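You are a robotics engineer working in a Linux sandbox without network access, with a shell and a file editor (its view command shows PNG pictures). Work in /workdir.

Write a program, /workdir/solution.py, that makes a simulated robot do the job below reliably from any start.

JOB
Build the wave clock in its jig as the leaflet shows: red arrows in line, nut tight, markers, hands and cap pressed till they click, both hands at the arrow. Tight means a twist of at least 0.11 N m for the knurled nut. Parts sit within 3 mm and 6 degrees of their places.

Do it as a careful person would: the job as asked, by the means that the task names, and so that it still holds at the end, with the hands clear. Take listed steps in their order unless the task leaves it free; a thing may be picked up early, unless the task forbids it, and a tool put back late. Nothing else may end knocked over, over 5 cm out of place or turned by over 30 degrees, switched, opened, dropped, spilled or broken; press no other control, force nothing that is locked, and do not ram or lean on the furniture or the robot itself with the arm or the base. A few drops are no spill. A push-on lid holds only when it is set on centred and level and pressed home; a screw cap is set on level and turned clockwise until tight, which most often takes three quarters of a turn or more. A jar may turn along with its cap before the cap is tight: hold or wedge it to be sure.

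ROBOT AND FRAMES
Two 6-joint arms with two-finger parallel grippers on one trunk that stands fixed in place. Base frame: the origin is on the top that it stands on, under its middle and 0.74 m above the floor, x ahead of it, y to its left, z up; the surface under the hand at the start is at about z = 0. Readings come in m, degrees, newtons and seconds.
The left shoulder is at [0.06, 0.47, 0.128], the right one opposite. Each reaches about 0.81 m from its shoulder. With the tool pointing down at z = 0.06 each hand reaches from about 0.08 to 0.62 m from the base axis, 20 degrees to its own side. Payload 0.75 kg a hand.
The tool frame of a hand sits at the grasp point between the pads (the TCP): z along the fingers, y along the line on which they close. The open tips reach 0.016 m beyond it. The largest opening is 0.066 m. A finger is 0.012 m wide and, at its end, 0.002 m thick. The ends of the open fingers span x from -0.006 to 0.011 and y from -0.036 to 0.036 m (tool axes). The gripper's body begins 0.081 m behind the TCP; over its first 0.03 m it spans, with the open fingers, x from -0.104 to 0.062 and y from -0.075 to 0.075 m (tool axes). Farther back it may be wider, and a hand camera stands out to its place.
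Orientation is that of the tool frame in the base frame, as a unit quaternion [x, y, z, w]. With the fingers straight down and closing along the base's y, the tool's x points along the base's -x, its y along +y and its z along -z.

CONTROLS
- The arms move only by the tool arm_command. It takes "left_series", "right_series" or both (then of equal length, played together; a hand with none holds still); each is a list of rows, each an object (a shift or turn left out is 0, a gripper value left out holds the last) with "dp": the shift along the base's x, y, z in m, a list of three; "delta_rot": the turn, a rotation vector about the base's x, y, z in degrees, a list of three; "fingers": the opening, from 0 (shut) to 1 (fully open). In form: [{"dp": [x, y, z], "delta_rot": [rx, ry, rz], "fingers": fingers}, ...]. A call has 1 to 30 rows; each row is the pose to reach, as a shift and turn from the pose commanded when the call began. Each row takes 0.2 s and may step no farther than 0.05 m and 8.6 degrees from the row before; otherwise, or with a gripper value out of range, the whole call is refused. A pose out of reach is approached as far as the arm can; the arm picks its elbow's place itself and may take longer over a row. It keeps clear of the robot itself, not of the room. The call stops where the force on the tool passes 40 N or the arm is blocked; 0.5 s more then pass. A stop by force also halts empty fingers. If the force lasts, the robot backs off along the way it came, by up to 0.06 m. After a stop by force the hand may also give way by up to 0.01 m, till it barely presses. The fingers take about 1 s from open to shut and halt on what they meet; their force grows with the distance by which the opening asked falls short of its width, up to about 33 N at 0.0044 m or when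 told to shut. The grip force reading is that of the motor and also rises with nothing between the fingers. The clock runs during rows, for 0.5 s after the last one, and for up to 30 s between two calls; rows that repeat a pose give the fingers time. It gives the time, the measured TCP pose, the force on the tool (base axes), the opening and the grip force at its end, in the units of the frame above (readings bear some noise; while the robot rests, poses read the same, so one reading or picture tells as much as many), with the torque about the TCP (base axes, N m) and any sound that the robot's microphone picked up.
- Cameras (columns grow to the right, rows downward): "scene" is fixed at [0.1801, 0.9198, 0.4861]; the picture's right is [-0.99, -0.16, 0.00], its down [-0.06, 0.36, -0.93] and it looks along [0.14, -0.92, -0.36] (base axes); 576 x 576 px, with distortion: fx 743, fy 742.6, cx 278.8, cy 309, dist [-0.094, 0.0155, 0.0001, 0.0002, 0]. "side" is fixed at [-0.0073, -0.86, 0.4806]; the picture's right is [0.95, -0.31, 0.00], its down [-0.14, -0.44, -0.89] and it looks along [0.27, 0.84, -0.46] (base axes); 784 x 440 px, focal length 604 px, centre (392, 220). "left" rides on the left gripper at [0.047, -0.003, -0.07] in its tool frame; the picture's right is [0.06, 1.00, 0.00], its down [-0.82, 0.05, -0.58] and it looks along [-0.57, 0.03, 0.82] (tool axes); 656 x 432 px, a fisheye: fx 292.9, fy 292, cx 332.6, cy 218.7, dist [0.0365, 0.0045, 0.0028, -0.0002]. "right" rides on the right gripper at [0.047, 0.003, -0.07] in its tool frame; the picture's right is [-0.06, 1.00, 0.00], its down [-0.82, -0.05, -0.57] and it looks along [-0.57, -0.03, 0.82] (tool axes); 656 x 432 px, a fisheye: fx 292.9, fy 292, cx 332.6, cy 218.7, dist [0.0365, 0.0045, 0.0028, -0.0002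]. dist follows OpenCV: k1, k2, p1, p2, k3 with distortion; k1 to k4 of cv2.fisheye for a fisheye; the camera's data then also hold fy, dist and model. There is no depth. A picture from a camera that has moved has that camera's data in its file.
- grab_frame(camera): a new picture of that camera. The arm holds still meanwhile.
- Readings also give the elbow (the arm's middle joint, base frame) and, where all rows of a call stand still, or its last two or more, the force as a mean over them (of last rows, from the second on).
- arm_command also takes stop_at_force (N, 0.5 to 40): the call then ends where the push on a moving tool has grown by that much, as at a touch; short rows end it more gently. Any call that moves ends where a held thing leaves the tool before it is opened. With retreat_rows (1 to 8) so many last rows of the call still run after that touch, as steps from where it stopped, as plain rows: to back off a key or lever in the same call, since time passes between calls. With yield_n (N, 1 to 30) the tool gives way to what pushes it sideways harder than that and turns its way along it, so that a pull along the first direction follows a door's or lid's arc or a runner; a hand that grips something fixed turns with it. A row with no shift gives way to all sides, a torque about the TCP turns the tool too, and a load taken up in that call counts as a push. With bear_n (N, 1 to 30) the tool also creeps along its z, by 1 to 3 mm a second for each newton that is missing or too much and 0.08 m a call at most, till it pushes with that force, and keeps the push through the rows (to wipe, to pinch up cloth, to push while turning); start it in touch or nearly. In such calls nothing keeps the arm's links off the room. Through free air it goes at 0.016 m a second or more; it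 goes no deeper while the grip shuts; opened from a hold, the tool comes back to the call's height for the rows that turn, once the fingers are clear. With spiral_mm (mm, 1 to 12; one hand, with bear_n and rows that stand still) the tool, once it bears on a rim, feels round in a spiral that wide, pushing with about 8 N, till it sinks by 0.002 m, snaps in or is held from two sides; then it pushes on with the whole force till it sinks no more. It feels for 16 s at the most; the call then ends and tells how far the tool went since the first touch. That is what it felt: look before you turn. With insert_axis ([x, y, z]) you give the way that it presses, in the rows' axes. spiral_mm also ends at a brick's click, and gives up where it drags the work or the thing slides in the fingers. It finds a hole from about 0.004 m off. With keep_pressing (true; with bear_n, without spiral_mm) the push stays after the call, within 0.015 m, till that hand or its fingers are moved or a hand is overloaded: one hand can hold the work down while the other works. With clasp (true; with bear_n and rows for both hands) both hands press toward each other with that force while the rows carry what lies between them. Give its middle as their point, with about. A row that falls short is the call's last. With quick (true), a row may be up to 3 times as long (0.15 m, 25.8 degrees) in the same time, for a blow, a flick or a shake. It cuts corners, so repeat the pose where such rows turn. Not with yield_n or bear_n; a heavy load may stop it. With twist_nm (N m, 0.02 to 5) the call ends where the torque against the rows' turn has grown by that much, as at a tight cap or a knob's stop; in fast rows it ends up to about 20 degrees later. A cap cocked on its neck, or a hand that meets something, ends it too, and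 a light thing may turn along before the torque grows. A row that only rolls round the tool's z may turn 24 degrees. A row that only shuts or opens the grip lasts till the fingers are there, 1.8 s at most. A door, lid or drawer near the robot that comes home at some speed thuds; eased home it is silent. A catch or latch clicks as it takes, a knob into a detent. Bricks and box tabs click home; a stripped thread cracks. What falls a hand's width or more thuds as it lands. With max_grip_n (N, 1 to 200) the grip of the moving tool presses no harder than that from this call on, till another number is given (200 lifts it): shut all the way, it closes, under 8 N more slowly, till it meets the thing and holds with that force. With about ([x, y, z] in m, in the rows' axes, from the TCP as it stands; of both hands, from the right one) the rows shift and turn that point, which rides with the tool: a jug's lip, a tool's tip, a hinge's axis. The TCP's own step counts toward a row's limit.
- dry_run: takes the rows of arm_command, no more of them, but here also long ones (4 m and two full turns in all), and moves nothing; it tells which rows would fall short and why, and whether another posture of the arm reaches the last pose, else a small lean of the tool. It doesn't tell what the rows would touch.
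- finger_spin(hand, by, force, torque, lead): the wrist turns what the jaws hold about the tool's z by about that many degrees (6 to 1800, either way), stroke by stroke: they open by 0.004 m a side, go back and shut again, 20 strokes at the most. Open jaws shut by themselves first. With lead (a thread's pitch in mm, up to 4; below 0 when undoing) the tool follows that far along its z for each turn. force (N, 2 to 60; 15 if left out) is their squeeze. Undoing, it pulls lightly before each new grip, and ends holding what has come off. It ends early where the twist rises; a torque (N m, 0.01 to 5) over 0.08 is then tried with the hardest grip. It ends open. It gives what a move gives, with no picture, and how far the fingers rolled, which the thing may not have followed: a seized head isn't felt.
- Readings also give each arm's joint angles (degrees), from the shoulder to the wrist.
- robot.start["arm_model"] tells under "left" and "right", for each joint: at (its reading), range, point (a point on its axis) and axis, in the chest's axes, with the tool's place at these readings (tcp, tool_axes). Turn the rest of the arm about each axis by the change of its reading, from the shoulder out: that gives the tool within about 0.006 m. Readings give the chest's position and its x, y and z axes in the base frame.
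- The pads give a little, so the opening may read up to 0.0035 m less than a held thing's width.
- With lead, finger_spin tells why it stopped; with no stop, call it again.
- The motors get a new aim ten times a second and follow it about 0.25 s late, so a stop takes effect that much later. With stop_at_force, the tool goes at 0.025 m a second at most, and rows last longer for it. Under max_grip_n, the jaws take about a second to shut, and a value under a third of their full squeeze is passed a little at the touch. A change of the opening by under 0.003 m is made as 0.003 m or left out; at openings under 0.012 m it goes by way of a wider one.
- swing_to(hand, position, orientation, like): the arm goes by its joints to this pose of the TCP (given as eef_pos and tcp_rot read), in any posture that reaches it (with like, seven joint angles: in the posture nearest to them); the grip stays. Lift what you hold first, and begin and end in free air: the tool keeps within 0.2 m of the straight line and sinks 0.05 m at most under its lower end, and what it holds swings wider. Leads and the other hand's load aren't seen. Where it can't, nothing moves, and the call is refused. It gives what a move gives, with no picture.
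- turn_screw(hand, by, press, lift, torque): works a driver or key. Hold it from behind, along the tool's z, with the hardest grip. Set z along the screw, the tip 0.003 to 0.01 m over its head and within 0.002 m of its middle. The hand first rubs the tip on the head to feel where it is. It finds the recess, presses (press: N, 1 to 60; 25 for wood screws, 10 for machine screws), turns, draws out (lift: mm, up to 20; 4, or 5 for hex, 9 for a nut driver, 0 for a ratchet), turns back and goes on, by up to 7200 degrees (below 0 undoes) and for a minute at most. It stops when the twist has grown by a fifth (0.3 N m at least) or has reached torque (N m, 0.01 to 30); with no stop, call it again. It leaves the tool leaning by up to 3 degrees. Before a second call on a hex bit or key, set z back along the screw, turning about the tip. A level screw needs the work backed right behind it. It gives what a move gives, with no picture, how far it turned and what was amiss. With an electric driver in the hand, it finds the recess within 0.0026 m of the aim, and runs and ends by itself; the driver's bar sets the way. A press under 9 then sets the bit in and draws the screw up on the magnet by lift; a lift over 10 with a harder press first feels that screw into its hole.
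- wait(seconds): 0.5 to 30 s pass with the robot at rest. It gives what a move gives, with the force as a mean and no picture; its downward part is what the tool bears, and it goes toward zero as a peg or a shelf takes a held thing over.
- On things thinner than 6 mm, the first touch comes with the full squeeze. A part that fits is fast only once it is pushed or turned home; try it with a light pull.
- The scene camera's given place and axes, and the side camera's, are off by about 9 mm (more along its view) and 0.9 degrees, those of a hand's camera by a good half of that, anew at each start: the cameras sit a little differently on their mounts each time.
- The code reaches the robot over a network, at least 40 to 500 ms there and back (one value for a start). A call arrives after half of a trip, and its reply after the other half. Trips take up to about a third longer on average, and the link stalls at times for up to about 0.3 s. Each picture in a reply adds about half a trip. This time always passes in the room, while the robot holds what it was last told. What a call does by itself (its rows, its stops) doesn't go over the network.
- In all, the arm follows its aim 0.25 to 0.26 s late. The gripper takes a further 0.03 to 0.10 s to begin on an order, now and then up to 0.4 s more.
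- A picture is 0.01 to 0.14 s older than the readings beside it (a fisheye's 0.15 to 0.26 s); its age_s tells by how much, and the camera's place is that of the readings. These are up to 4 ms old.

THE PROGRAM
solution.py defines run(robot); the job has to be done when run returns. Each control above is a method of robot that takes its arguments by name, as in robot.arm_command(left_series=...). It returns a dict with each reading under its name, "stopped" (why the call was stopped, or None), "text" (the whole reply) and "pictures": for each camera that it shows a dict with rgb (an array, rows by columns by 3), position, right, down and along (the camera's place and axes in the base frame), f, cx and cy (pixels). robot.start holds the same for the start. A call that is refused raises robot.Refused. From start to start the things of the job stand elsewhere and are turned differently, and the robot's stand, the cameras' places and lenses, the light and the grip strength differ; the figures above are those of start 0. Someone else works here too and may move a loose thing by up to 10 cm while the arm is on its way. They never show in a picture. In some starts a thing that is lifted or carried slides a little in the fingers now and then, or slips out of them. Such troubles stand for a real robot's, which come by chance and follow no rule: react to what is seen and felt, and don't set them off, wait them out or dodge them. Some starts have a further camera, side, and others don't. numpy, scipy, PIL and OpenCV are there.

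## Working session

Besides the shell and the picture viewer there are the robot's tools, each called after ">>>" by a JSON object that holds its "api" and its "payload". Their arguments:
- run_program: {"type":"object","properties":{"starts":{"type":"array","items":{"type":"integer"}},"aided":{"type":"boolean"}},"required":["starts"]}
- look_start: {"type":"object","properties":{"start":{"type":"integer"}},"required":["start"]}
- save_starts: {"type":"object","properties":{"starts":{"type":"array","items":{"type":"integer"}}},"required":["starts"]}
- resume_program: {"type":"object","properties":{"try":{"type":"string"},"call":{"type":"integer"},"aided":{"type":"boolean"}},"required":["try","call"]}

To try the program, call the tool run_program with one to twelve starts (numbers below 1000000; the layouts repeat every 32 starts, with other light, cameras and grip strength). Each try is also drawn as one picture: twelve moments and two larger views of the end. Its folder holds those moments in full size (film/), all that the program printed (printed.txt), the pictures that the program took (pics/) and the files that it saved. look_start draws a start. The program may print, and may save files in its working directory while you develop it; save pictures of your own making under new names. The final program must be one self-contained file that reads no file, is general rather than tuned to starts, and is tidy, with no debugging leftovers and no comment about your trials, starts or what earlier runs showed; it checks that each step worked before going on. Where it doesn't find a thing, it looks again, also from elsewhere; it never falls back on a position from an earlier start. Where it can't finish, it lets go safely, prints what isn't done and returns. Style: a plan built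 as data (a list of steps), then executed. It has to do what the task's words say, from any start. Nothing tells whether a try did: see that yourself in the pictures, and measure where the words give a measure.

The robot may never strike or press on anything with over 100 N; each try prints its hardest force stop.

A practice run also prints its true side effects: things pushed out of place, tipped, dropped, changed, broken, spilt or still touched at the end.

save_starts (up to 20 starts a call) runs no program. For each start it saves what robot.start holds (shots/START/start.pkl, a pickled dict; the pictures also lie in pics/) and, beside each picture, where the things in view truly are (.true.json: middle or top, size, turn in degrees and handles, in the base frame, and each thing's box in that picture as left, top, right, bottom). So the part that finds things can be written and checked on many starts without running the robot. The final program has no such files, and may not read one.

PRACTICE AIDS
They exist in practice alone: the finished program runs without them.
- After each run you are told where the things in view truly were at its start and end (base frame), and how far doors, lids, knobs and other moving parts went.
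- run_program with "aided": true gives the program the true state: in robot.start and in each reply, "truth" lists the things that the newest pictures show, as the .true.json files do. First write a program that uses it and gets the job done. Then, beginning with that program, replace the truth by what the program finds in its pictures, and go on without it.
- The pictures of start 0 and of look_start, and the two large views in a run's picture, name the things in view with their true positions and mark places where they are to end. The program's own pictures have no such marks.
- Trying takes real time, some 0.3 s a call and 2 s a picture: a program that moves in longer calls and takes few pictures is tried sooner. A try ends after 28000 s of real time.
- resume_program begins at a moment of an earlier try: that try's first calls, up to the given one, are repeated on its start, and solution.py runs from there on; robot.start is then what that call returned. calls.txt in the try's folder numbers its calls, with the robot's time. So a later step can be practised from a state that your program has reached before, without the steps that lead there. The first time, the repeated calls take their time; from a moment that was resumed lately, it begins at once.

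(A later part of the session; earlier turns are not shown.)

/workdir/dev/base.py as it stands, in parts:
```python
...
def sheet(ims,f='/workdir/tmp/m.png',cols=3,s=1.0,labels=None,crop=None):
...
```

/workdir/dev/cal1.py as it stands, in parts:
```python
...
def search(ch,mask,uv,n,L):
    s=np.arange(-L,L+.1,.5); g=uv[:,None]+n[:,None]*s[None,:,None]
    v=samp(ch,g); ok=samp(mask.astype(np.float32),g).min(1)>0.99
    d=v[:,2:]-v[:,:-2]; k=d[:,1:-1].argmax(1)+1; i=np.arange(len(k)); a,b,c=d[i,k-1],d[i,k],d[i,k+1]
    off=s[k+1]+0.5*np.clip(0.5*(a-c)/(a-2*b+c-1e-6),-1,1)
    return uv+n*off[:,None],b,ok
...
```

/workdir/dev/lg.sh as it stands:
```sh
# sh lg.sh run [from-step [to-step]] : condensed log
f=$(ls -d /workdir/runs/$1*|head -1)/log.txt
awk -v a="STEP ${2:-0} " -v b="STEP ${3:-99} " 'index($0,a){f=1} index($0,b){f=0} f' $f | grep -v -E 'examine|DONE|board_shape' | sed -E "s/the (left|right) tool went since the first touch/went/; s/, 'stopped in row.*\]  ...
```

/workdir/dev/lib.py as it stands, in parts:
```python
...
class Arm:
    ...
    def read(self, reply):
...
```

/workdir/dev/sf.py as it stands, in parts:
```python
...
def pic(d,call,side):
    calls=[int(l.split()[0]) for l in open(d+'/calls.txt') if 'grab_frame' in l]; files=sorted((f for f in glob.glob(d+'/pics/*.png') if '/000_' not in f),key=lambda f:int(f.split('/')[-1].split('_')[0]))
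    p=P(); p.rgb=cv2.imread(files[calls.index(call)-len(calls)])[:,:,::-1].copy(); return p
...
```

>>> {"api": "run_program", "payload": {"starts": [155,130,132,134,138,140,144,147,149,150,151,152]}}

```text
start 155: the program ran to its end; ended at 2068 s after 832 calls; force stops 0; side effects: none; picture: runs/045_start155/film.png
truly, at the start (base frame, m): clock movement middle [0.213, -0.434, 0.027], turned 109.0 degrees; poured clock dial middle [0.348, 0.311, 0.043], turned -137.0 degrees; rubber washer middle [0.411, -0.169, 0.018], turned -88.0 degrees; brass washer middle [0.413, -0.229, 0.017], turned -88.0 degrees; knurled nut middle [0.414, -0.289, 0.019], turned -88.0 degrees; large hour marker middle [0.229, -0.104, 0.008], turned 130.0 degrees; large hour marker middle [0.252, -0.22, 0.014], turned -90.0 degrees; large hour marker middle [0.149, -0.25, 0.008], turned -9.0 degrees; large hour marker middle [0.128, -0.206, 0.008], turned 20.0 degrees; small hour marker middle [0.292, -0.18, 0.014], turned -90.0 degrees; small hour marker middle [0.292, -0.22, 0.014], turned -90.0 degrees; small hour marker middle [0.292, -0.26, 0.014], turned -90.0 degrees; small hour marker middle [0.292, -0.3, 0.014], turned -90.0 degrees; small hour marker middle [0.43, -0.092, 0.008], turned -56.0 degrees; small hour marker middle [0.332, -0.22, 0.014], turned -90.0 degrees; small hour marker middle [0.361, -0.276, 0.008], turned -151.0 degrees
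truly, at the end (base frame, m): clock movement middle [0.36, 0.0, 0.057], turned -90.0 degrees; poured clock dial middle [0.349, -0.001, 0.052], turned -88.0 degrees; rubber washer middle [0.349, -0.001, 0.048], turned -55.0 degrees; brass washer middle [0.349, 0.0, 0.056], turned -51.0 degrees; knurled nut middle [0.349, 0.0, 0.059], turned -63.0 degrees; large hour marker middle [0.445, 0.003, 0.057], turned 147.0 degrees; large hour marker middle [0.353, -0.097, 0.057], turned -87.0 degrees; large hour marker middle [0.345, 0.095, 0.057], turned 38.0 degrees; large hour marker middle [0.253, -0.005, 0.057], turned 8.0 degrees; small hour marker middle [0.434, -0.045, 0.057], turned -86.0 degrees; small hour marker middle [0.305, -0.086, 0.057], turned -72.0 degrees; small hour marker middle [0.264, 0.044, 0.057], turned -73.0 degrees; small hour marker middle [0.394, 0.084, 0.057], turned -13.0 degrees; small hour marker middle [0.268, -0.052, 0.057], turned -128.0 degrees; small hour marker middle [0.401, -0.082, 0.057], turned -87.0 degrees; small hour marker middle [0.298, 0.08, 0.057], turned 121.0 degrees
#200 Setback: the dial is not where it should be.
all done, call 829

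start 130: the program ran to its end; ended at 2469 s after 939 calls; force stops 0; side effects: none; picture: runs/045_start130/film.png
truly, at the start (base frame, m): clock movement middle [0.246, -0.394, 0.027], turned 149.0 degrees; poured clock dial middle [0.294, 0.398, 0.043], turned -117.0 degrees; rubber washer middle [0.372, -0.121, 0.018], turned -94.0 degrees; brass washer middle [0.368, -0.181, 0.017], turned -94.0 degrees; knurled nut middle [0.364, -0.24, 0.019], turned -94.0 degrees; large hour marker middle [0.149, -0.03, 0.008], turned 157.0 degrees; large hour marker middle [0.152, -0.13, 0.014], turned -97.0 degrees; large hour marker middle [0.147, -0.169, 0.014], turned -97.0 degrees; large hour marker middle [0.142, -0.209, 0.014], turned -97.0 degrees; small hour marker middle [0.145, 0.083, 0.008], turned -9.0 degrees; small hour marker middle [0.197, -0.096, 0.014], turned -94.0 degrees; small hour marker middle [0.187, -0.174, 0.014], turned -97.0 degrees; small hour marker middle [0.182, -0.214, 0.014], turned -97.0 degrees; small hour marker middle [0.305, 0.051, 0.014], turned 47.0 degrees; small hour marker middle [0.366, -0.045, 0.008], turned -56.0 degrees; small hour marker middle [0.227, -0.179, 0.014], turned -97.0 degrees
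truly, at the end (base frame, m): clock movement middle [0.31, 0.1, 0.057], turned -90.0 degrees; poured clock dial middle [0.299, 0.099, 0.052], turned -89.0 degrees; rubber washer middle [0.299, 0.1, 0.048], turned -60.0 degrees; brass washer middle [0.3, 0.099, 0.056], turned -38.0 degrees; knurled nut middle [0.299, 0.1, 0.059], turned -56.0 degrees; large hour marker middle [0.395, 0.1, 0.057], turned -173.0 degrees; large hour marker middle [0.3, 0.003, 0.057], turned -111.0 degrees; large hour marker middle [0.203, 0.098, 0.057], turned -127.0 degrees; large hour marker middle [0.299, 0.195, 0.057], turned -67.0 degrees; small hour marker middle [0.217, 0.05, 0.057], turned 7.0 degrees; small hour marker middle [0.252, 0.016, 0.057], turned -94.0 degrees; small hour marker middle [0.216, 0.146, 0.057], turned -141.0 degrees; small hour marker middle [0.382, 0.148, 0.057], turned -36.0 degrees; small hour marker middle [0.348, 0.016, 0.057], turned 57.0 degrees; small hour marker middle [0.383, 0.052, 0.057], turned -41.0 degrees; small hour marker middle [0.251, 0.182, 0.057], turned -36.0 degrees
all done, call 937

start 132: the program ran to its end; ended at 2123 s after 946 calls; force stops 0; side effects: none; picture: runs/045_start132/film.png
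truly, at the start (base frame, m): clock movement middle [0.288, -0.407, 0.027], turned -147.0 degrees; poured clock dial middle [0.288, 0.282, 0.043], turned -117.0 degrees; rubber washer middle [0.473, -0.167, 0.018], turned -62.0 degrees; brass washer middle [0.501, -0.22, 0.017], turned -62.0 degrees; knurled nut middle [0.529, -0.273, 0.019], turned -62.0 degrees; large hour marker middle [0.244, -0.066, 0.008], turned -68.0 degrees; large hour marker middle [0.312, -0.174, 0.014], turned -87.0 degrees; large hour marker middle [0.287, -0.216, 0.008], turned -51.0 degrees; large hour marker middle [0.251, -0.135, 0.008], turned 177.0 degrees; small hour marker middle [0.223, 0.006, 0.008], turned 115.0 degrees; small hour marker middle [0.338, -0.097, 0.006], turned -176.0 degrees; small hour marker middle [0.354, -0.212, 0.014], turned -87.0 degrees; small hour marker middle [0.356, -0.252, 0.014], turned -87.0 degrees; small hour marker middle [0.39, -0.13, 0.014], turned -87.0 degrees; small hour marker middle [0.392, -0.17, 0.014], turned -87.0 degrees; small hour marker middle [0.394, -0.21, 0.014], turned -87.0 degrees
truly, at the end (base frame, m): clock movement middle [0.36, 0.05, 0.057], turned -90.0 degrees; poured clock dial middle [0.349, 0.05, 0.052], turned -86.0 degrees; rubber washer middle [0.349, 0.049, 0.048], turned -34.0 degrees; brass washer middle [0.349, 0.05, 0.056], turned -29.0 degrees; knurled nut middle [0.349, 0.05, 0.059], turned -20.0 degrees; large hour marker middle [0.445, 0.056, 0.057], turned -69.0 degrees; large hour marker middle [0.355, -0.046, 0.057], turned -70.0 degrees; large hour marker middle [0.343, 0.146, 0.057], turned 61.0 degrees; large hour marker middle [0.253, 0.044, 0.057], turned -166.0 degrees; small hour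 marker middle [0.306, -0.036, 0.057], turned 108.0 degrees; small hour marker middle [0.435, 0.007, 0.057], turned 148.0 degrees; small hour marker middle [0.263, 0.093, 0.057], turned -70.0 degrees; small hour marker middle [0.429, 0.103, 0.057], turned -10.0 degrees; small hour marker middle [0.402, -0.03, 0.057], turned -83.0 degrees; small hour marker middle [0.269, -0.003, 0.057], turned -69.0 degrees; small hour marker middle [0.296, 0.13, 0.057], turned -98.0 degrees
all done, call 943

start 134: the program ran to its end; ended at 2364 s after 961 calls; force stops 0; side effects: none; picture: runs/045_start134/film.png
truly, at the start (base frame, m): clock movement middle [0.287, -0.346, 0.027], turned -15.0 degrees; poured clock dial middle [0.279, 0.329, 0.043], turned -115.0 degrees; rubber washer middle [0.41, -0.145, 0.018], turned -90.0 degrees; brass washer middle [0.41, -0.205, 0.017], turned -90.0 degrees; knurled nut middle [0.41, -0.265, 0.019], turned -90.0 degrees; large hour marker middle [0.163, -0.083, 0.008], turned 75.0 degrees; large hour marker middle [0.252, -0.17, 0.014], turned -90.0 degrees; large hour marker middle [0.102, -0.148, 0.008], turned -138.0 degrees; large hour marker middle [0.166, -0.303, 0.008], turned -93.0 degrees; small hour marker middle [0.384, -0.087, 0.008], turned -11.0 degrees; small hour marker middle [0.292, -0.17, 0.014], turned -90.0 degrees; small hour marker middle [0.292, -0.21, 0.014], turned -90.0 degrees; small hour marker middle [0.292, -0.25, 0.014], turned -90.0 degrees; small hour marker middle [0.37, -0.133, 0.006], turned 96.0 degrees; small hour marker middle [0.332, -0.17, 0.014], turned -90.0 degrees; small hour marker middle [0.332, -0.21, 0.014], turned -90.0 degrees
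truly, at the end (base frame, m): clock movement middle [0.36, 0.05, 0.057], turned -90.0 degrees; poured clock dial middle [0.35, 0.05, 0.052], turned -90.0 degrees; rubber washer middle [0.35, 0.05, 0.048], turned -53.0 degrees; brass washer middle [0.35, 0.05, 0.056], turned -52.0 degrees; knurled nut middle [0.349, 0.05, 0.059], turned -54.0 degrees; large hour marker middle [0.35, -0.046, 0.057], turned 60.0 degrees; large hour marker middle [0.446, 0.051, 0.057], turned -56.0 degrees; large hour marker middle [0.254, 0.05, 0.057], turned -135.0 degrees; large hour marker middle [0.35, 0.146, 0.057], turned -17.0 degrees; small hour marker middle [0.433, 0.003, 0.057], turned -41.0 degrees; small hour marker middle [0.302, -0.033, 0.057], turned -75.0 degrees; small hour marker middle [0.267, 0.098, 0.057], turned -46.0 degrees; small hour marker middle [0.398, 0.134, 0.057], turned -16.0 degrees; small hour marker middle [0.398, -0.033, 0.057], turned -51.0 degrees; small hour marker middle [0.267, 0.002, 0.057], turned -76.0 degrees; small hour marker middle [0.302, 0.133, 0.057], turned -16.0 degrees
all done, call 958

start 138: the program ran to its end; ended at 1820 s after 804 calls; force stops 0; side effects: none; picture: runs/045_start138/film.png
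truly, at the start (base frame, m): clock movement middle [0.276, -0.44, 0.027], turned -171.0 degrees; poured clock dial middle [0.302, 0.242, 0.043], turned -93.0 degrees; rubber washer middle [0.393, -0.171, 0.018], turned -97.0 degrees; brass washer middle [0.385, -0.23, 0.017], turned -97.0 degrees; knurled nut middle [0.377, -0.29, 0.019], turned -97.0 degrees; large hour marker middle [0.095, -0.024, 0.008], turned -171.0 degrees; large hour marker middle [0.142, -0.075, 0.008], turned -44.0 degrees; large hour marker middle [0.217, -0.303, 0.014], turned -91.0 degrees; large hour marker middle [0.077, -0.22, 0.008], turned -59.0 degrees; small hour marker middle [0.258, -0.224, 0.014], turned -91.0 degrees; small hour marker middle [0.244, -0.145, 0.008], turned 48.0 degrees; small hour marker middle [0.257, -0.304, 0.014], turned -91.0 degrees; small hour marker middle [0.256, -0.344, 0.014], turned -91.0 degrees; small hour marker middle [0.436, -0.066, 0.008], turned -128.0 degrees; small hour marker middle [0.298, -0.265, 0.014], turned -91.0 degrees; small hour marker middle [0.297, -0.305, 0.014], turned -91.0 degrees
truly, at the end (base frame, m): clock movement middle [0.31, 0.0, 0.057], turned -90.0 degrees; poured clock dial middle [0.3, -0.001, 0.052], turned -91.0 degrees; rubber washer middle [0.299, 0.0, 0.048], turned -54.0 degrees; brass washer middle [0.299, -0.001, 0.056], turned -55.0 degrees; knurled nut middle [0.299, 0.0, 0.059], turned -61.0 degrees; large hour marker middle [0.298, -0.097, 0.057], turned 129.0 degrees; large hour marker middle [0.396, -0.002, 0.057], turned -29.0 degrees; large hour marker middle [0.301, 0.095, 0.057], turned -107.0 degrees; large hour marker middle [0.204, 0.0, 0.057], turned -74.0 degrees; small hour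 marker middle [0.251, -0.084, 0.057], turned -92.0 degrees; small hour marker middle [0.347, -0.085, 0.057], turned 48.0 degrees; small hour marker middle [0.217, 0.048, 0.057], turned -63.0 degrees; small hour marker middle [0.383, 0.046, 0.057], turned -91.0 degrees; small hour marker middle [0.382, -0.05, 0.057], turned -127.0 degrees; small hour marker middle [0.216, -0.048, 0.057], turned -62.0 degrees; small hour marker middle [0.252, 0.083, 0.057], turned -77.0 degrees
all done, call 801

start 140: the program ran to its end; ended at 2162 s after 972 calls; force stops 0; side effects: none; picture: runs/045_start140/film.png
truly, at the start (base frame, m): clock movement middle [0.249, -0.315, 0.027], turned 20.0 degrees; poured clock dial middle [0.305, 0.4, 0.043], turned -106.0 degrees; rubber washer middle [0.368, -0.098, 0.018], turned -90.0 degrees; brass washer middle [0.367, -0.158, 0.017], turned -90.0 degrees; knurled nut middle [0.367, -0.218, 0.019], turned -90.0 degrees; large hour marker middle [0.134, 0.019, 0.008], turned 58.0 degrees; large hour marker middle [0.202, -0.12, 0.014], turned -90.0 degrees; large hour marker middle [0.053, -0.092, 0.008], turned -91.0 degrees; large hour marker middle [0.202, -0.2, 0.014], turned -90.0 degrees; small hour marker middle [0.171, 0.028, 0.008], turned 164.0 degrees; small hour marker middle [0.242, -0.12, 0.014], turned -90.0 degrees; small hour marker middle [0.242, -0.16, 0.014], turned -90.0 degrees; small hour marker middle [0.242, -0.2, 0.014], turned -90.0 degrees; small hour marker middle [0.213, -0.037, 0.008], turned -114.0 degrees; small hour marker middle [0.406, -0.01, 0.008], turned 130.0 degrees; small hour marker middle [0.282, -0.16, 0.014], turned -90.0 degrees
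truly, at the end (base frame, m): clock movement middle [0.31, 0.099, 0.057], turned -90.0 degrees; poured clock dial middle [0.299, 0.099, 0.052], turned -91.0 degrees; rubber washer middle [0.299, 0.1, 0.048], turned -58.0 degrees; brass washer middle [0.299, 0.099, 0.056], turned -38.0 degrees; knurled nut middle [0.299, 0.099, 0.059], turned -46.0 degrees; large hour marker middle [0.395, 0.098, 0.057], turned 86.0 degrees; large hour marker middle [0.298, 0.003, 0.057], turned -91.0 degrees; large hour marker middle [0.203, 0.1, 0.057], turned -77.0 degrees; large hour marker middle [0.3, 0.195, 0.057], turned -16.0 degrees; small hour marker middle [0.25, 0.016, 0.057], turned 178.0 degrees; small hour marker middle [0.216, 0.052, 0.057], turned -75.0 degrees; small hour marker middle [0.217, 0.148, 0.057], turned -121.0 degrees; small hour marker middle [0.383, 0.146, 0.057], turned -16.0 degrees; small hour marker middle [0.346, 0.015, 0.057], turned -100.0 degrees; small hour marker middle [0.382, 0.05, 0.057], turned 130.0 degrees; small hour marker middle [0.348, 0.182, 0.057], turned -92.0 degrees
#484 Setback: the left arm has no way to [0.211 0.098 0.093].
#484 Setback: the left arm has no way to [0.211 0.098 0.093].
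all done, call 970

start 144: the program ran to its end; ended at 2101 s after 878 calls; force stops 0; side effects: none; picture: runs/045_start144/film.png
truly, at the start (base frame, m): clock movement middle [0.255, -0.351, 0.027], turned -162.0 degrees; poured clock dial middle [0.32, 0.358, 0.043], turned -113.0 degrees; rubber washer middle [0.381, -0.068, 0.018], turned -85.0 degrees; brass washer middle [0.386, -0.128, 0.017], turned -85.0 degrees; knurled nut middle [0.392, -0.188, 0.019], turned -85.0 degrees; large hour marker middle [0.112, 0.008, 0.008], turned -25.0 degrees; large hour marker middle [0.144, -0.082, 0.008], turned 90.0 degrees; large hour marker middle [0.024, -0.08, 0.008], turned 21.0 degrees; large hour marker middle [0.075, -0.163, 0.008], turned 78.0 degrees; small hour marker middle [0.146, 0.062, 0.008], turned -177.0 degrees; small hour marker middle [0.248, -0.123, 0.014], turned -93.0 degrees; small hour marker middle [0.246, -0.163, 0.014], turned -93.0 degrees; small hour marker middle [0.145, -0.208, 0.008], turned 170.0 degrees; small hour marker middle [0.249, -0.03, 0.006], turned 173.0 degrees; small hour marker middle [0.288, -0.125, 0.014], turned -93.0 degrees; small hour marker middle [0.286, -0.165, 0.014], turned -93.0 degrees
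truly, at the end (base frame, m): clock movement middle [0.311, 0.101, 0.057], turned -90.0 degrees; poured clock dial middle [0.3, 0.101, 0.052], turned -90.0 degrees; rubber washer middle [0.3, 0.1, 0.048], turned -53.0 degrees; brass washer middle [0.3, 0.101, 0.056], turned -54.0 degrees; knurled nut middle [0.3, 0.101, 0.059], turned -59.0 degrees; large hour marker middle [0.396, 0.1, 0.057], turned 6.0 degrees; large hour marker middle [0.299, 0.005, 0.057], turned 76.0 degrees; large hour marker middle [0.204, 0.101, 0.057], turned 35.0 degrees; large hour marker middle [0.3, 0.197, 0.057], turned 139.0 degrees; small hour marker middle [0.251, 0.018, 0.057], turned -162.0 degrees; small hour marker middle [0.216, 0.053, 0.057], turned -79.0 degrees; small hour marker middle [0.217, 0.149, 0.057], turned -34.0 degrees; small hour marker middle [0.383, 0.148, 0.057], turned -130.0 degrees; small hour marker middle [0.383, 0.052, 0.057], turned 177.0 degrees; small hour marker middle [0.347, 0.017, 0.057], turned -93.0 degrees; small hour marker middle [0.252, 0.184, 0.057], turned -33.0 degrees
#282 Setback: the knurled nut does not go over the shaft.
all done, call 876

start 147: the program ran to its end; ended at 2142 s after 934 calls; force stops 0; side effects: none; picture: runs/045_start147/film.png
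truly, at the start (base frame, m): clock movement middle [0.107, -0.285, 0.027], turned 15.0 degrees; poured clock dial middle [0.265, 0.336, 0.043], turned -105.0 degrees; rubber washer middle [0.36, -0.095, 0.018], turned -90.0 degrees; brass washer middle [0.36, -0.155, 0.017], turned -90.0 degrees; knurled nut middle [0.36, -0.215, 0.019], turned -90.0 degrees; large hour marker middle [0.14, 0.0, 0.008], turned 6.0 degrees; large hour marker middle [0.145, -0.071, 0.008], turned -95.0 degrees; large hour marker middle [0.103, -0.152, 0.008], turned -80.0 degrees; large hour marker middle [0.281, -0.296, 0.008], turned -24.0 degrees; small hour marker middle [0.242, -0.08, 0.014], turned -90.0 degrees; small hour marker middle [0.242, -0.12, 0.014], turned -90.0 degrees; small hour marker middle [0.242, -0.16, 0.014], turned -90.0 degrees; small hour marker middle [0.242, -0.2, 0.014], turned -90.0 degrees; small hour marker middle [0.327, -0.068, 0.008], turned -134.0 degrees; small hour marker middle [0.282, -0.12, 0.014], turned -90.0 degrees; small hour marker middle [0.282, -0.16, 0.014], turned -90.0 degrees
truly, at the end (base frame, m): clock movement middle [0.31, 0.1, 0.057], turned -90.0 degrees; poured clock dial middle [0.3, 0.099, 0.052], turned -91.0 degrees; rubber washer middle [0.299, 0.1, 0.048], turned -43.0 degrees; brass washer middle [0.3, 0.099, 0.056], turned -31.0 degrees; knurled nut middle [0.299, 0.1, 0.059], turned -29.0 degrees; large hour marker middle [0.396, 0.098, 0.057], turned 34.0 degrees; large hour marker middle [0.298, 0.003, 0.057], turned -96.0 degrees; large hour marker middle [0.204, 0.1, 0.057], turned -126.0 degrees; large hour marker middle [0.301, 0.195, 0.057], turned 50.0 degrees; small hour marker middle [0.347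, 0.015, 0.057], turned -106.0 degrees; small hour marker middle [0.251, 0.017, 0.057], turned -76.0 degrees; small hour marker middle [0.217, 0.148, 0.057], turned -46.0 degrees; small hour marker middle [0.349, 0.181, 0.057], turned -32.0 degrees; small hour marker middle [0.382, 0.05, 0.057], turned -164.0 degrees; small hour marker middle [0.216, 0.052, 0.057], turned -76.0 degrees; small hour marker middle [0.253, 0.183, 0.057], turned -31.0 degrees
all done, call 932

start 149: the program ran to its end; ended at 2254 s after 837 calls; force stops 0; side effects: none; picture: runs/045_start149/film.png
truly, at the start (base frame, m): clock movement middle [0.515, -0.426, 0.027], turned 108.0 degrees; poured clock dial middle [0.261, 0.246, 0.043], turned -94.0 degrees; rubber washer middle [0.456, -0.115, 0.018], turned -99.0 degrees; brass washer middle [0.447, -0.175, 0.017], turned -99.0 degrees; knurled nut middle [0.437, -0.234, 0.019], turned -99.0 degrees; large hour marker middle [0.139, 0.001, 0.008], turned 88.0 degrees; large hour marker middle [0.163, -0.058, 0.008], turned 36.0 degrees; large hour marker middle [0.177, -0.146, 0.008], turned -180.0 degrees; large hour marker middle [0.255, -0.277, 0.008], turned -15.0 degrees; small hour marker middle [0.281, -0.087, 0.008], turned 101.0 degrees; small hour marker middle [0.292, -0.17, 0.014], turned -90.0 degrees; small hour marker middle [0.292, -0.21, 0.014], turned -90.0 degrees; small hour marker middle [0.292, -0.25, 0.014], turned -90.0 degrees; small hour marker middle [0.375, -0.079, 0.006], turned -117.0 degrees; small hour marker middle [0.332, -0.17, 0.014], turned -90.0 degrees; small hour marker middle [0.332, -0.21, 0.014], turned -90.0 degrees
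truly, at the end (base frame, m): clock movement middle [0.361, 0.05, 0.057], turned -91.0 degrees; poured clock dial middle [0.35, 0.05, 0.052], turned -89.0 degrees; rubber washer middle [0.35, 0.051, 0.048], turned -54.0 degrees; brass washer middle [0.35, 0.05, 0.056], turned -51.0 degrees; knurled nut middle [0.35, 0.05, 0.059], turned -60.0 degrees; large hour marker middle [0.254, 0.048, 0.057], turned 104.0 degrees; large hour marker middle [0.446, 0.052, 0.057], turned 67.0 degrees; large hour marker middle [0.351, -0.046, 0.057], turned 167.0 degrees; large hour marker middle [0.348, 0.146, 0.057], turned -154.0 degrees; small hour marker middle [0.434, 0.003, 0.057], turned 88.0 degrees; small hour marker middle [0.292, -0.169, 0.014], turned -90.0 degrees; small hour marker middle [0.291, -0.209, 0.014], turned -91.0 degrees; small hour marker middle [0.291, -0.249, 0.014], turned -91.0 degrees; small hour marker middle [0.253, -0.128, 0.017], turned 49.0 degrees; small hour marker middle [0.399, -0.032, 0.057], turned -90.0 degrees; small hour marker middle [0.331, -0.21, 0.014], turned -91.0 degrees
#573 Setback: the small marker was not gripped.
#628 Setback: the small marker was not gripped.
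#679 Setback: the small marker was not gripped.
#731 Setback: the small marker was not gripped.
#783 Setback: the small marker was not gripped.
#835 Setback: the small marker was not gripped.
gave up at 19 marker clicked in at 4

start 150: the program ran to its end; ended at 2379 s after 940 calls; force stops 0; side effects: none; picture: runs/045_start150/film.png
truly, at the start (base frame, m): clock movement middle [0.259, -0.284, 0.027], turned -115.0 degrees; poured clock dial middle [0.254, 0.354, 0.043], turned -86.0 degrees; rubber washer middle [0.445, -0.127, 0.018], turned -98.0 degrees; brass washer middle [0.437, -0.187, 0.017], turned -98.0 degrees; knurled nut middle [0.429, -0.246, 0.019], turned -98.0 degrees; large hour marker middle [0.185, 0.076, 0.008], turned 169.0 degrees; large hour marker middle [0.251, -0.027, 0.008], turned 42.0 degrees; large hour marker middle [0.136, -0.124, 0.008], turned -9.0 degrees; large hour marker middle [0.175, -0.086, 0.008], turned -88.0 degrees; small hour marker middle [0.292, -0.08, 0.014], turned -90.0 degrees; small hour marker middle [0.212, -0.022, 0.008], turned 24.0 degrees; small hour marker middle [0.292, -0.16, 0.014], turned -90.0 degrees; small hour marker middle [0.148, -0.158, 0.008], turned 162.0 degrees; small hour marker middle [0.385, -0.073, 0.006], turned 91.0 degrees; small hour marker middle [0.441, -0.029, 0.008], turned -158.0 degrees; small hour marker middle [0.332, -0.16, 0.014], turned -90.0 degrees
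truly, at the end (base frame, m): clock movement middle [0.361, 0.1, 0.057], turned -90.0 degrees; poured clock dial middle [0.349, 0.099, 0.052], turned -92.0 degrees; rubber washer middle [0.349, 0.1, 0.048], turned -55.0 degrees; brass washer middle [0.349, 0.099, 0.056], turned -54.0 degrees; knurled nut middle [0.35, 0.1, 0.059], turned -22.0 degrees; large hour marker middle [0.347, 0.003, 0.057], turned -178.0 degrees; large hour marker middle [0.445, 0.097, 0.057], turned 69.0 degrees; large hour marker middle [0.352, 0.195, 0.057], turned 19.0 degrees; large hour marker middle [0.254, 0.102, 0.057], turned -75.0 degrees; small hour marker middle [0.299, 0.018, 0.057], turned -92.0 degrees; small hour marker middle [0.265, 0.054, 0.057], turned 38.0 degrees; small hour marker middle [0.268, 0.15, 0.057], turned -123.0 degrees; small hour marker middle [0.434, 0.145, 0.057], turned -155.0 degrees; small hour marker middle [0.395, 0.015, 0.057], turned 123.0 degrees; small hour marker middle [0.431, 0.049, 0.057], turned -159.0 degrees; small hour marker middle [0.304, 0.184, 0.057], turned -105.0 degrees
#681 Setback: the left arm has no way to [0.297 0.186 0.094].
#682 Setback: the left arm has no way to [0.297 0.186 0.094].
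all done, call 938

start 151: the program ran to its end; ended at 2178 s after 864 calls; force stops 0; side effects: none; picture: runs/045_start151/film.png
truly, at the start (base frame, m): clock movement middle [0.111, -0.291, 0.027], turned -138.0 degrees; poured clock dial middle [0.309, 0.303, 0.043], turned -113.0 degrees; rubber washer middle [0.409, -0.142, 0.018], turned -90.0 degrees; brass washer middle [0.409, -0.202, 0.017], turned -90.0 degrees; knurled nut middle [0.409, -0.262, 0.019], turned -90.0 degrees; large hour marker middle [0.198, -0.069, 0.008], turned 51.0 degrees; large hour marker middle [0.144, -0.134, 0.008], turned -27.0 degrees; large hour marker middle [0.098, -0.086, 0.008], turned 129.0 degrees; large hour marker middle [0.271, -0.332, 0.008], turned -61.0 degrees; small hour marker middle [0.292, -0.13, 0.014], turned -90.0 degrees; small hour marker middle [0.292, -0.17, 0.014], turned -90.0 degrees; small hour marker middle [0.292, -0.21, 0.014], turned -90.0 degrees; small hour marker middle [0.224, -0.227, 0.008], turned 86.0 degrees; small hour marker middle [0.427, 0.023, 0.014], turned -88.0 degrees; small hour marker middle [0.267, -0.06, 0.008], turned 169.0 degrees; small hour marker middle [0.332, -0.21, 0.014], turned -90.0 degrees
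truly, at the end (base frame, m): clock movement middle [0.36, 0.049, 0.057], turned -90.0 degrees; poured clock dial middle [0.349, 0.049, 0.052], turned -91.0 degrees; rubber washer middle [0.35, 0.049, 0.048], turned -60.0 degrees; brass washer middle [0.35, 0.05, 0.056], turned -54.0 degrees; knurled nut middle [0.349, 0.049, 0.059], turned -69.0 degrees; large hour marker middle [0.445, 0.048, 0.057], turned 79.0 degrees; large hour marker middle [0.348, -0.047, 0.057], turned -42.0 degrees; large hour marker middle [0.253, 0.051, 0.057], turned 158.0 degrees; large hour marker middle [0.351, 0.145, 0.057], turned 13.0 degrees; small hour marker middle [0.396, -0.034, 0.057], turned -91.0 degrees; small hour marker middle [0.266, 0.003, 0.057], turned -62.0 degrees; small hour marker middle [0.267, 0.098, 0.057], turned -28.0 degrees; small hour marker middle [0.433, 0.096, 0.057], turned 146.0 degrees; small hour marker middle [0.3, -0.033, 0.057], turned -163.0 degrees; small hour marker middle [0.432, 0.0, 0.057], turned 168.0 degrees; small hour marker middle [0.302, 0.133, 0.057], turned -16.0 degrees
all done, call 861

start 152: the program ran to its end; ended at 1946 s after 833 calls; force stops 0; side effects: none; picture: runs/045_start152/film.png
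truly, at the start (base frame, m): clock movement middle [0.214, -0.362, 0.027], turned 69.0 degrees; poured clock dial middle [0.138, 0.236, 0.043], turned -88.0 degrees; rubber washer middle [0.334, -0.126, 0.018], turned -93.0 degrees; brass washer middle [0.33, -0.185, 0.017], turned -93.0 degrees; knurled nut middle [0.326, -0.245, 0.019], turned -93.0 degrees; large hour marker middle [0.083, -0.037, 0.008], turned 29.0 degrees; large hour marker middle [0.094, -0.26, 0.008], turned 22.0 degrees; large hour marker middle [0.0, -0.097, 0.008], turned -94.0 degrees; large hour marker middle [0.003, -0.265, 0.008], turned -150.0 degrees; small hour marker middle [0.229, -0.094, 0.006], turned -121.0 degrees; small hour marker middle [0.215, -0.184, 0.014], turned -92.0 degrees; small hour marker middle [0.213, -0.224, 0.014], turned -92.0 degrees; small hour marker middle [0.212, -0.264, 0.014], turned -92.0 degrees; small hour marker middle [0.256, -0.146, 0.014], turned -92.0 degrees; small hour marker middle [0.255, -0.186, 0.014], turned -92.0 degrees; small hour marker middle [0.253, -0.226, 0.014], turned -92.0 degrees
truly, at the end (base frame, m): clock movement middle [0.26, 0.049, 0.057], turned -90.0 degrees; poured clock dial middle [0.249, 0.049, 0.052], turned -91.0 degrees; rubber washer middle [0.249, 0.05, 0.048], turned -46.0 degrees; knurled nut middle [0.249, 0.049, 0.059], turned -48.0 degrees; large hour marker middle [0.345, 0.047, 0.057], turned 117.0 degrees; large hour marker middle [0.153, 0.052, 0.057], turned 35.0 degrees; large hour marker middle [0.247, -0.047, 0.057], turned -80.0 degrees; large hour marker middle [0.252, 0.145, 0.057], turned 148.0 degrees; small hour marker middle [0.331, -0.001, 0.057], turned 65.0 degrees; small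 hour marker middle [0.199, -0.033, 0.057], turned -79.0 degrees; small hour marker middle [0.167, 0.099, 0.057], turned -80.0 degrees; small hour marker middle [0.334, 0.095, 0.057], turned -48.0 degrees; small hour marker middle [0.295, -0.035, 0.057], turned -93.0 degrees; small hour marker middle [0.165, 0.003, 0.057], turned -79.0 degrees; small hour marker middle [0.203, 0.134, 0.057], turned -34.0 degrees; small hour marker middle [0.299, 0.131, 0.057], turned -19.0 degrees
all done, call 831
```

```bash
cd /workdir/dev; W=200 sh lg.sh 045_start149 19 20 | grep -v "fit refit" | head -70; grep -n "small marker" ../runs/045_start149/log.txt | grep plan_move | cut -c1-210 | head -12
```

```text
#556 STEP 19 clicked in at 4
#560 plan_move small [252.3 -132.0 12.0] yaw0.0 tilt0.0 right lean 0/0 depth 3.5 to dial [302.1 -35.4 55.0] yaw61.2 tilt0.0 q [ 59. 17. 107. 2. 57. -4.] [60. 33. 71. 2. 77. -4.]
#562 fit take small d [-0.9 0.1 0.0] [-0. -0. 0.] sup 0.47/28 -> [251.4 -131.9 12.0] yaw0.0 tilt0.0
#573 PRINT Setback: the small was not gripped.
#573 RECOVER
#606 survey {}
#612 plan_move small [251.6 -132.0 12.0] yaw0.0 tilt0.0 right lean 0/0 depth 3.5 to dial [302.1 -35.4 55.0] yaw61.2 tilt0.0 q [ 59. 17. 107. 2. 57. -4.] [60. 33. 71. 2. 77. -4.]
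#614 fit take small d [-0.4 0.2 0.0] [-0. 0. -0.] sup 0.47/28 -> [251.2 -131.9 12.0] yaw0.0 tilt0.0
#628 PRINT Setback: the small was not gripped.
#628 RECOVER
#661 survey {}
#667 plan_move small [251.8 -130.7 12.0] yaw-0.0 tilt0.0 right lean 0/0 depth 3.5 to dial [302.1 -35.4 55.0] yaw61.2 tilt0.0 q [ 59. 17. 106. 2. 58. -4.] [60. 33. 71. 2. 77. -4.]
#669 fit take small d [0.7 -0.0 0.0] [0. 0. 0.] sup 0.54/32 -> [252.5 -130.8 12.0] yaw-0.0 tilt0.0
#679 PRINT Setback: the small was not gripped.
#679 RECOVER
#712 survey {}
#718 plan_move small [251.5 -131.1 12.0] yaw-0.0 tilt0.0 right lean 0/0 depth 3.5 to dial [302.1 -35.4 55.0] yaw61.2 tilt0.0 q [ 60. 17. 106. 2. 57. -4.] [60. 33. 71. 2. 77. -4.]
#720 fit take small d [0.7 -0.1 0.0] [ 0. 0. -0.] sup 0.53/31 -> [252.3 -131.2 12.0] yaw-0.0 tilt0.0
#731 PRINT Setback: the small was not gripped.
#731 RECOVER
#764 survey {}
#770 plan_move small [251.6 -131.8 12.1] yaw-0.0 tilt0.0 right lean 0/0 depth 3.5 to dial [302.1 -35.4 55.0] yaw61.2 tilt0.0 q [ 59. 17. 107. 2. 57. -4.] [60. 33. 71. 2. 77. -4.]
#772 fit take small d [-1.1 0.7 0.0] [-0. 0. -0.] sup 0.42/25 -> [250.6 -131.1 12.1] yaw-0.0 tilt0.0
#783 PRINT Setback: the small was not gripped.
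#783 RECOVER
#816 survey {}
#822 plan_move small [251.9 -131.1 12.0] yaw-0.0 tilt0.0 right lean 0/0 depth 3.5 to dial [302.1 -35.4 55.0] yaw61.2 tilt0.0 q [ 59. 17. 106. 2. 58. -4.] [60. 33. 71. 2. 77. -4.]
#824 fit take small d [0.7 -0.1 0.0] [0. 0. 0.] sup 0.47/28 -> [252.6 -131.2 12.0] yaw0.0 tilt0.0
#835 PRINT Setback: the small was not gripped.
59:#169   plan_move small marker [373.8, -78.4, 5.3] yaw-63.8 tilt53.0 right gripyaw  lean 23/30 depth 3.5 to rack [251.4, -131.6, 13.5] yaw60.1 tilt0.0 q [ 41.  33.  86.  28.  59. -91.] [60. 37. 78.  2. 96. -4
178:#514   plan_move small marker [280.0, -88.4, 5.9] yaw0.0 tilt0.0 right gripyaw  lean 15/15 depth 2.5 to dial [432.6, 3.4, 55.0] yaw46.5 tilt0.0 q [ 59.  18. 108.   2.  40.  -4.] [51. 45. 50.  0. 71.  2.] cp
194:#541   plan_move small marker [331.6, -171.0, 12.0] yaw-0.0 tilt0.0 right gripyaw  lean 5/5 depth 3.5 to dial [398.3, -32.8, 55.0] yaw46.5 tilt0.0 q [ 47.  17. 107.   1.  52.  -1.] [52. 41. 56.  1. 79.  2.]
210:#560   plan_move small marker [252.3, -132.0, 12.0] yaw0.0 tilt0.0 right gripyaw  lean 0/0 depth 3.5 to dial [302.1, -35.4, 55.0] yaw61.2 tilt0.0 q [ 59.  17. 107.   2.  57.  -4.] [60. 33. 71.  2. 77. -4.] 
217:#612   plan_move small marker [251.6, -132.0, 12.0] yaw0.0 tilt0.0 right gripyaw  lean 0/0 depth 3.5 to dial [302.1, -35.4, 55.0] yaw61.2 tilt0.0 q [ 59.  17. 107.   2.  57.  -4.] [60. 33. 71.  2. 77. -4.] 
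224:#667   plan_move small marker [251.8, -130.7, 12.0] yaw-0.0 tilt0.0 right gripyaw  lean 0/0 depth 3.5 to dial [302.1, -35.4, 55.0] yaw61.2 tilt0.0 q [ 59.  17. 106.   2.  58.  -4.] [60. 33. 71.  2. 77. -4.]
231:#718   plan_move small marker [251.5, -131.1, 12.0] yaw-0.0 tilt0.0 right gripyaw  lean 0/0 depth 3.5 to dial [302.1, -35.4, 55.0] yaw61.2 tilt0.0 q [ 60.  17. 106.   2.  57.  -4.] [60. 33. 71.  2. 77. -4.]
238:#770   plan_move small marker [251.6, -131.8, 12.1] yaw-0.0 tilt0.0 right gripyaw  lean 0/0 depth 3.5 to dial [302.1, -35.4, 55.0] yaw61.2 tilt0.0 q [ 59.  17. 107.   2.  57.  -4.] [60. 33. 71.  2. 77. -4.]
245:#822   plan_move small marker [251.9, -131.1, 12.0] yaw-0.0 tilt0.0 right gripyaw  lean 0/0 depth 3.5 to dial [302.1, -35.4, 55.0] yaw61.2 tilt0.0 q [ 59.  17. 106.   2.  58.  -4.] [60. 33. 71.  2. 77. -4.]
```

```bash
cd /workdir/dev; sed -n 55,68p ../runs/045_start149/log.txt | cut -c1-200; grep -n "examine small" ../runs/045_start149/log.txt | sed -n 1,40p | cut -c1-150 | grep "\[25[0-9]"; python3 - <<'E'
import re
t=open('/workdir/runs/045_start149/replies.txt').read()
for n in range(563,574):
    m=re.search(rf'^#{n} .*?(?=^#\d)',t,re.S|re.M)
    if m: print(n,m.group(0).split('\n')[0][:70],re.search(r'right_grip_width: \S+',m.group(0)).group(0),re.search(r'right_eef_pos: \[.*?\]',m.group(0)).group(0))
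E
cat pp.py | head -20; python3 pp.py 045_start149 171 176 558 560 562 614
```

```text
#160 DONE 6 clock 432.0
#160 STEP 7 room for the dial
#165   examine small marker 0.76 [379.1, -83.3, 5.3] yaw139.3 tilt53.0 d [1.3, -1.7, -4.7]
#169   examine small marker 0.64 [373.8, -78.4, 5.3] yaw-63.8 tilt53.0 d [-5.3, 4.9, 0.0]
#169   plan_move small marker [373.8, -78.4, 5.3] yaw-63.8 tilt53.0 right gripyaw  lean 23/30 depth 3.5 to rack [251.4, -131.6, 13.5] yaw60.1 tilt0.0 q [ 41.  33.  86.  28.  59. -91.] [60. 37. 78.  2.
#172   fit take small marker d [0.6, -0.1, -0.0] [-0. -0.  0.] sup 0.32/19 -> [374.4, -78.5, 5.3] yaw-63.8 tilt53.0
#178   take w 0.014 cpu0.2
#180   fit measure_load small marker d [0.0, -0.0, 5.1] [ 0.  -0.9  0. ] sup 0.47/17 -> [0.0, -0.0, 5.1]
#180   fit refit board_shape d [0.2, 0.3, 0.1] [ 0.  -0.   0.1] sup 0.86/38 -> [291.7, -191.2, 0.1] yaw-89.8 tilt0.0
#184   let_go [252.2, -131.9, 19.3] yaw60.2 tilt0.4 miss [0.7, -0.5, 5.9]
#187 DONE 7 clock 503.0
#187 STEP 8 dial on the posts, arrows in line
#192   fit refit dial_shape d [0.2, -0.4, 0.1] [-0.  -0.1 -0. ] sup 0.92/311 -> [258.8, 244.6, 46.1] yaw-4.2 tilt0.1
#192   plan_dial_move turn 0 dial [258.8, 244.6, 46.0] yaw-4.2 tilt0.0 q [ -5.  27. 127.  54.  93. 110.] [ 23.  38. 102.  82.  84. 127.] cpu5.0
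177:#514   examine small marker 0.81 [252.4, -132.3, 12.0] yaw-0.0 tilt0.1 d [0.8, -0.9, -1.5]
209:#560   examine small marker 0.80 [252.3, -132.0, 12.0] yaw0.0 tilt0.0 d [-0.0, 0.3, -0.0]
216:#612   examine small marker 0.76 [251.6, -132.0, 12.0] yaw0.0 tilt0.0 d [-0.6, -0.1, -0.0]
223:#667   examine small marker 0.75 [251.8, -130.7, 12.0] yaw-0.0 tilt0.0 d [-0.0, -0.1, 0.1]
230:#718   examine small marker 0.79 [251.5, -131.1, 12.0] yaw-0.0 tilt0.0 d [-0.3, -0.2, 0.1]
237:#770   examine small marker 0.80 [251.6, -131.8, 12.1] yaw-0.0 tilt0.0 d [-0.3, -1.1, 0.1]
244:#822   examine small marker 0.80 [251.9, -131.1, 12.0] yaw-0.0 tilt0.0 d [-0.5, -0.3, 0.1]
563 #563 arm_command {} [4] right_grip_width: 0.0259 right_eef_pos: [0.2542, -0.131, 0.0516]
564 #564 arm_command {} [8] right_grip_width: 0.0259 right_eef_pos: [0.255, -0.1308, 0.0313]
565 #565 arm_command {'max_grip_n': 200} [6] right_grip_width: 0.0144 right_eef_pos: [0.2548, -0.1308, 0.0313]
566 #566 arm_command {} [4] right_grip_width: 0.0194 right_eef_pos: [0.2549, -0.1307, 0.0313]
567 #567 arm_command {'max_grip_n': 200} [6] right_grip_width: 0.0142 right_eef_pos: [0.2549, -0.1307, 0.0313]
568 #568 arm_command {} [4] right_grip_width: 0.0193 right_eef_pos: [0.2549, -0.1308, 0.0313]
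569 #569 arm_command {'max_grip_n': 200} [6] right_grip_width: 0.0142 right_eef_pos: [0.2547, -0.1312, 0.0313]
570 #570 arm_command {} [4] right_grip_width: 0.0194 right_eef_pos: [0.2552, -0.1306, 0.0308]
571 #571 arm_command {} [2] right_grip_width: 0.0225 right_eef_pos: [0.255, -0.1309, 0.0308]
572 #572 arm_command {} [2] right_grip_width: 0.0304 right_eef_pos: [0.2548, -0.1313, 0.0309]
573 #573 arm_command {} [8] right_grip_width: 0.0304 right_eef_pos: [0.2556, -0.1318, 0.0548]
# whole pictures by call: python pp.py run call call ... [-s scale]
from sf import *
a=sys.argv[1:]; s=1
if '-s' in a: s=float(a[-1]); a=a[:-2]
d=sorted(glob.glob(f'/workdir/runs/{a[0]}*'))[0]
sheet([cv2.resize(pic(d,int(c),'').rgb,None,fx=s,fy=s,interpolation=cv2.INTER_AREA) for c in a[1:]],cols=2 if s>0.7 else 3,labels=a[1:])Traceback (most recent call last):
  File "/workdir/dev/pp.py", line 6, in <module>
    sheet([cv2.resize(pic(d,int(c),'').rgb,None,fx=s,fy=s,interpolation=cv2.INTER_AREA) for c in a[1:]],cols=2 if s>0.7 else 3,labels=a[1:])
                      ~~~^^^^^^^^^^^^^
  File "/workdir/dev/sf.py", line 9, in pic
    p=P(); p.rgb=cv2.imread(files[calls.index(call)-len(calls)])[:,:,::-1].copy(); return p
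                                  ~~~~~~~~~~~^^^^^^
ValueError: 171 is not in list
```

View /workdir/tmp/m.png

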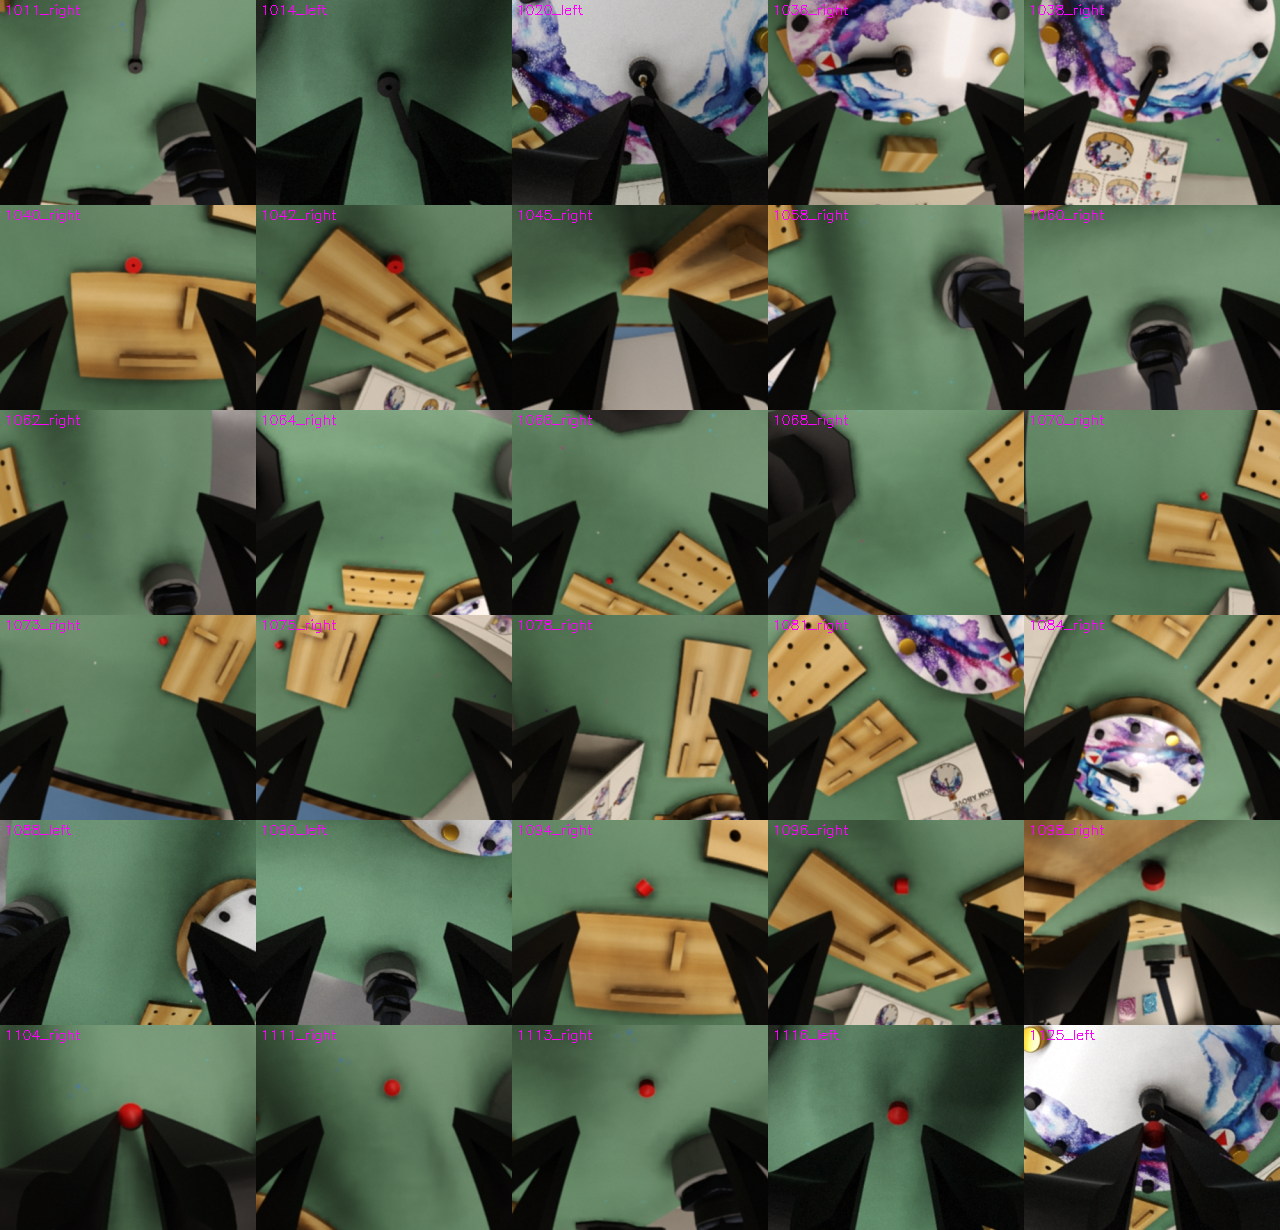

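```bash
cd /workdir/dev; cat sf.py | head -30; cat > zoom.py <<'E'
# python zoom.py run x0 y0 size scale call ...
from sf import *
a=sys.argv[1:]; d=sorted(glob.glob(f'/workdir/runs/{a[0]}*'))[0]; x,y,n,s=map(int,a[1:5])
sheet([cv2.resize((255*(pic(d,int(c),'').rgb[y:y+n,x:x+n]/255)**0.6).astype(np.uint8),None,fx=s,fy=s,interpolation=cv2.INTER_CUBIC) for c in a[5:]],cols=1280//(n*s),labels=a[5:])
E
grep grab ../runs/045_start149/calls.txt | awk '$1>160&&$1<190 || $1>555&&$1<565 || $1>605&&$1<616{printf $1" "}'; python3 zoom.py 045_start149 250 70 160 2 163 165 167 169 172 180 558 560 562 610 612 614
```

```text
# show fits: python sf.py run call[:who] ...
from dv import *
import sys,glob,os
def load(run):
    d=sorted(glob.glob(f'/workdir/runs/{run}*'))[0]; return d,pickle.load(open(d+'/fits.pkl','rb'))[0]
class P: pass
def pic(d,call,side):
    calls=[int(l.split()[0]) for l in open(d+'/calls.txt') if 'grab_frame' in l]; files=sorted((f for f in glob.glob(d+'/pics/*.png') if '/000_' not in f),key=lambda f:int(f.split('/')[-1].split('_')[0]))
    p=P(); p.rgb=cv2.imread(files[calls.index(call)-len(calls)])[:,:,::-1].copy(); return p
def views(d,V,cal):
    out=[]
    for c,side,cam,width in V:
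        p=Picture.__new__(Picture); p.rgb=pic(d,c,side).rgb; p.side,p.width,p.cal,p.layers,p.lens,p.call=side,width,cal,{},cam,c; out.append((p,cam))
    return out
if __name__=='__main__':
  ims=[];lab=[]
  for spec in sys.argv[1:]:
    run,call,*who=spec.split(':'); d,F=load(run)
    S=[f for f in F if f[0]==int(call) and (not who or who[0] in f[1] or who[0] in getattr(f[2],'name',''))]
    n,w,what,f,V=max(S,key=lambda f:f[3].count or f[3].support) if len(who)<2 else S[int(who[1])]
    for c,side,cam,width in V:
        p=pic(d,c,side)
        if isinstance(what,Kind): im=crop(p,cam,what,f.pose,*((149,1) if what in POINTED else (49,3)))
        else:
            im=p.rgb
            for o,_ in what(f.pose.inverse()(cam.p)):
                for u in cam.project(f.pose(o.points)): cv2.circle(im,tuple(u.round().astype(int).tolist()),1,(255,0,255),-1)
            im=cv2.resize(im,(455,299),interpolation=cv2.INTER_AREA)
        ims.append(im); lab.append(f'{run} #{c} {w[:8]} {f.support:.2f}')
  sheet(ims,cols=4 if max(i.shape[1] for i in ims)<310 else 3,labels=lab)
162 165 167 169 172 180 558 560 562 606 610 612 614 Traceback (most recent call last):
  File "/workdir/dev/zoom.py", line 4, in <module>
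    sheet([cv2.resize((255*(pic(d,int(c),'').rgb[y:y+n,x:x+n]/255)**0.6).astype(np.uint8),None,fx=s,fy=s,interpolation=cv2.INTER_CUBIC) for c in a[5:]],cols=1280//(n*s),labels=a[5:])
                            ~~~^^^^^^^^^^^^^
  File "/workdir/dev/sf.py", line 9, in pic
    p=P(); p.rgb=cv2.imread(files[calls.index(call)-len(calls)])[:,:,::-1].copy(); return p
                                  ~~~~~~~~~~~^^^^^^
ValueError: 163 is not in list
```

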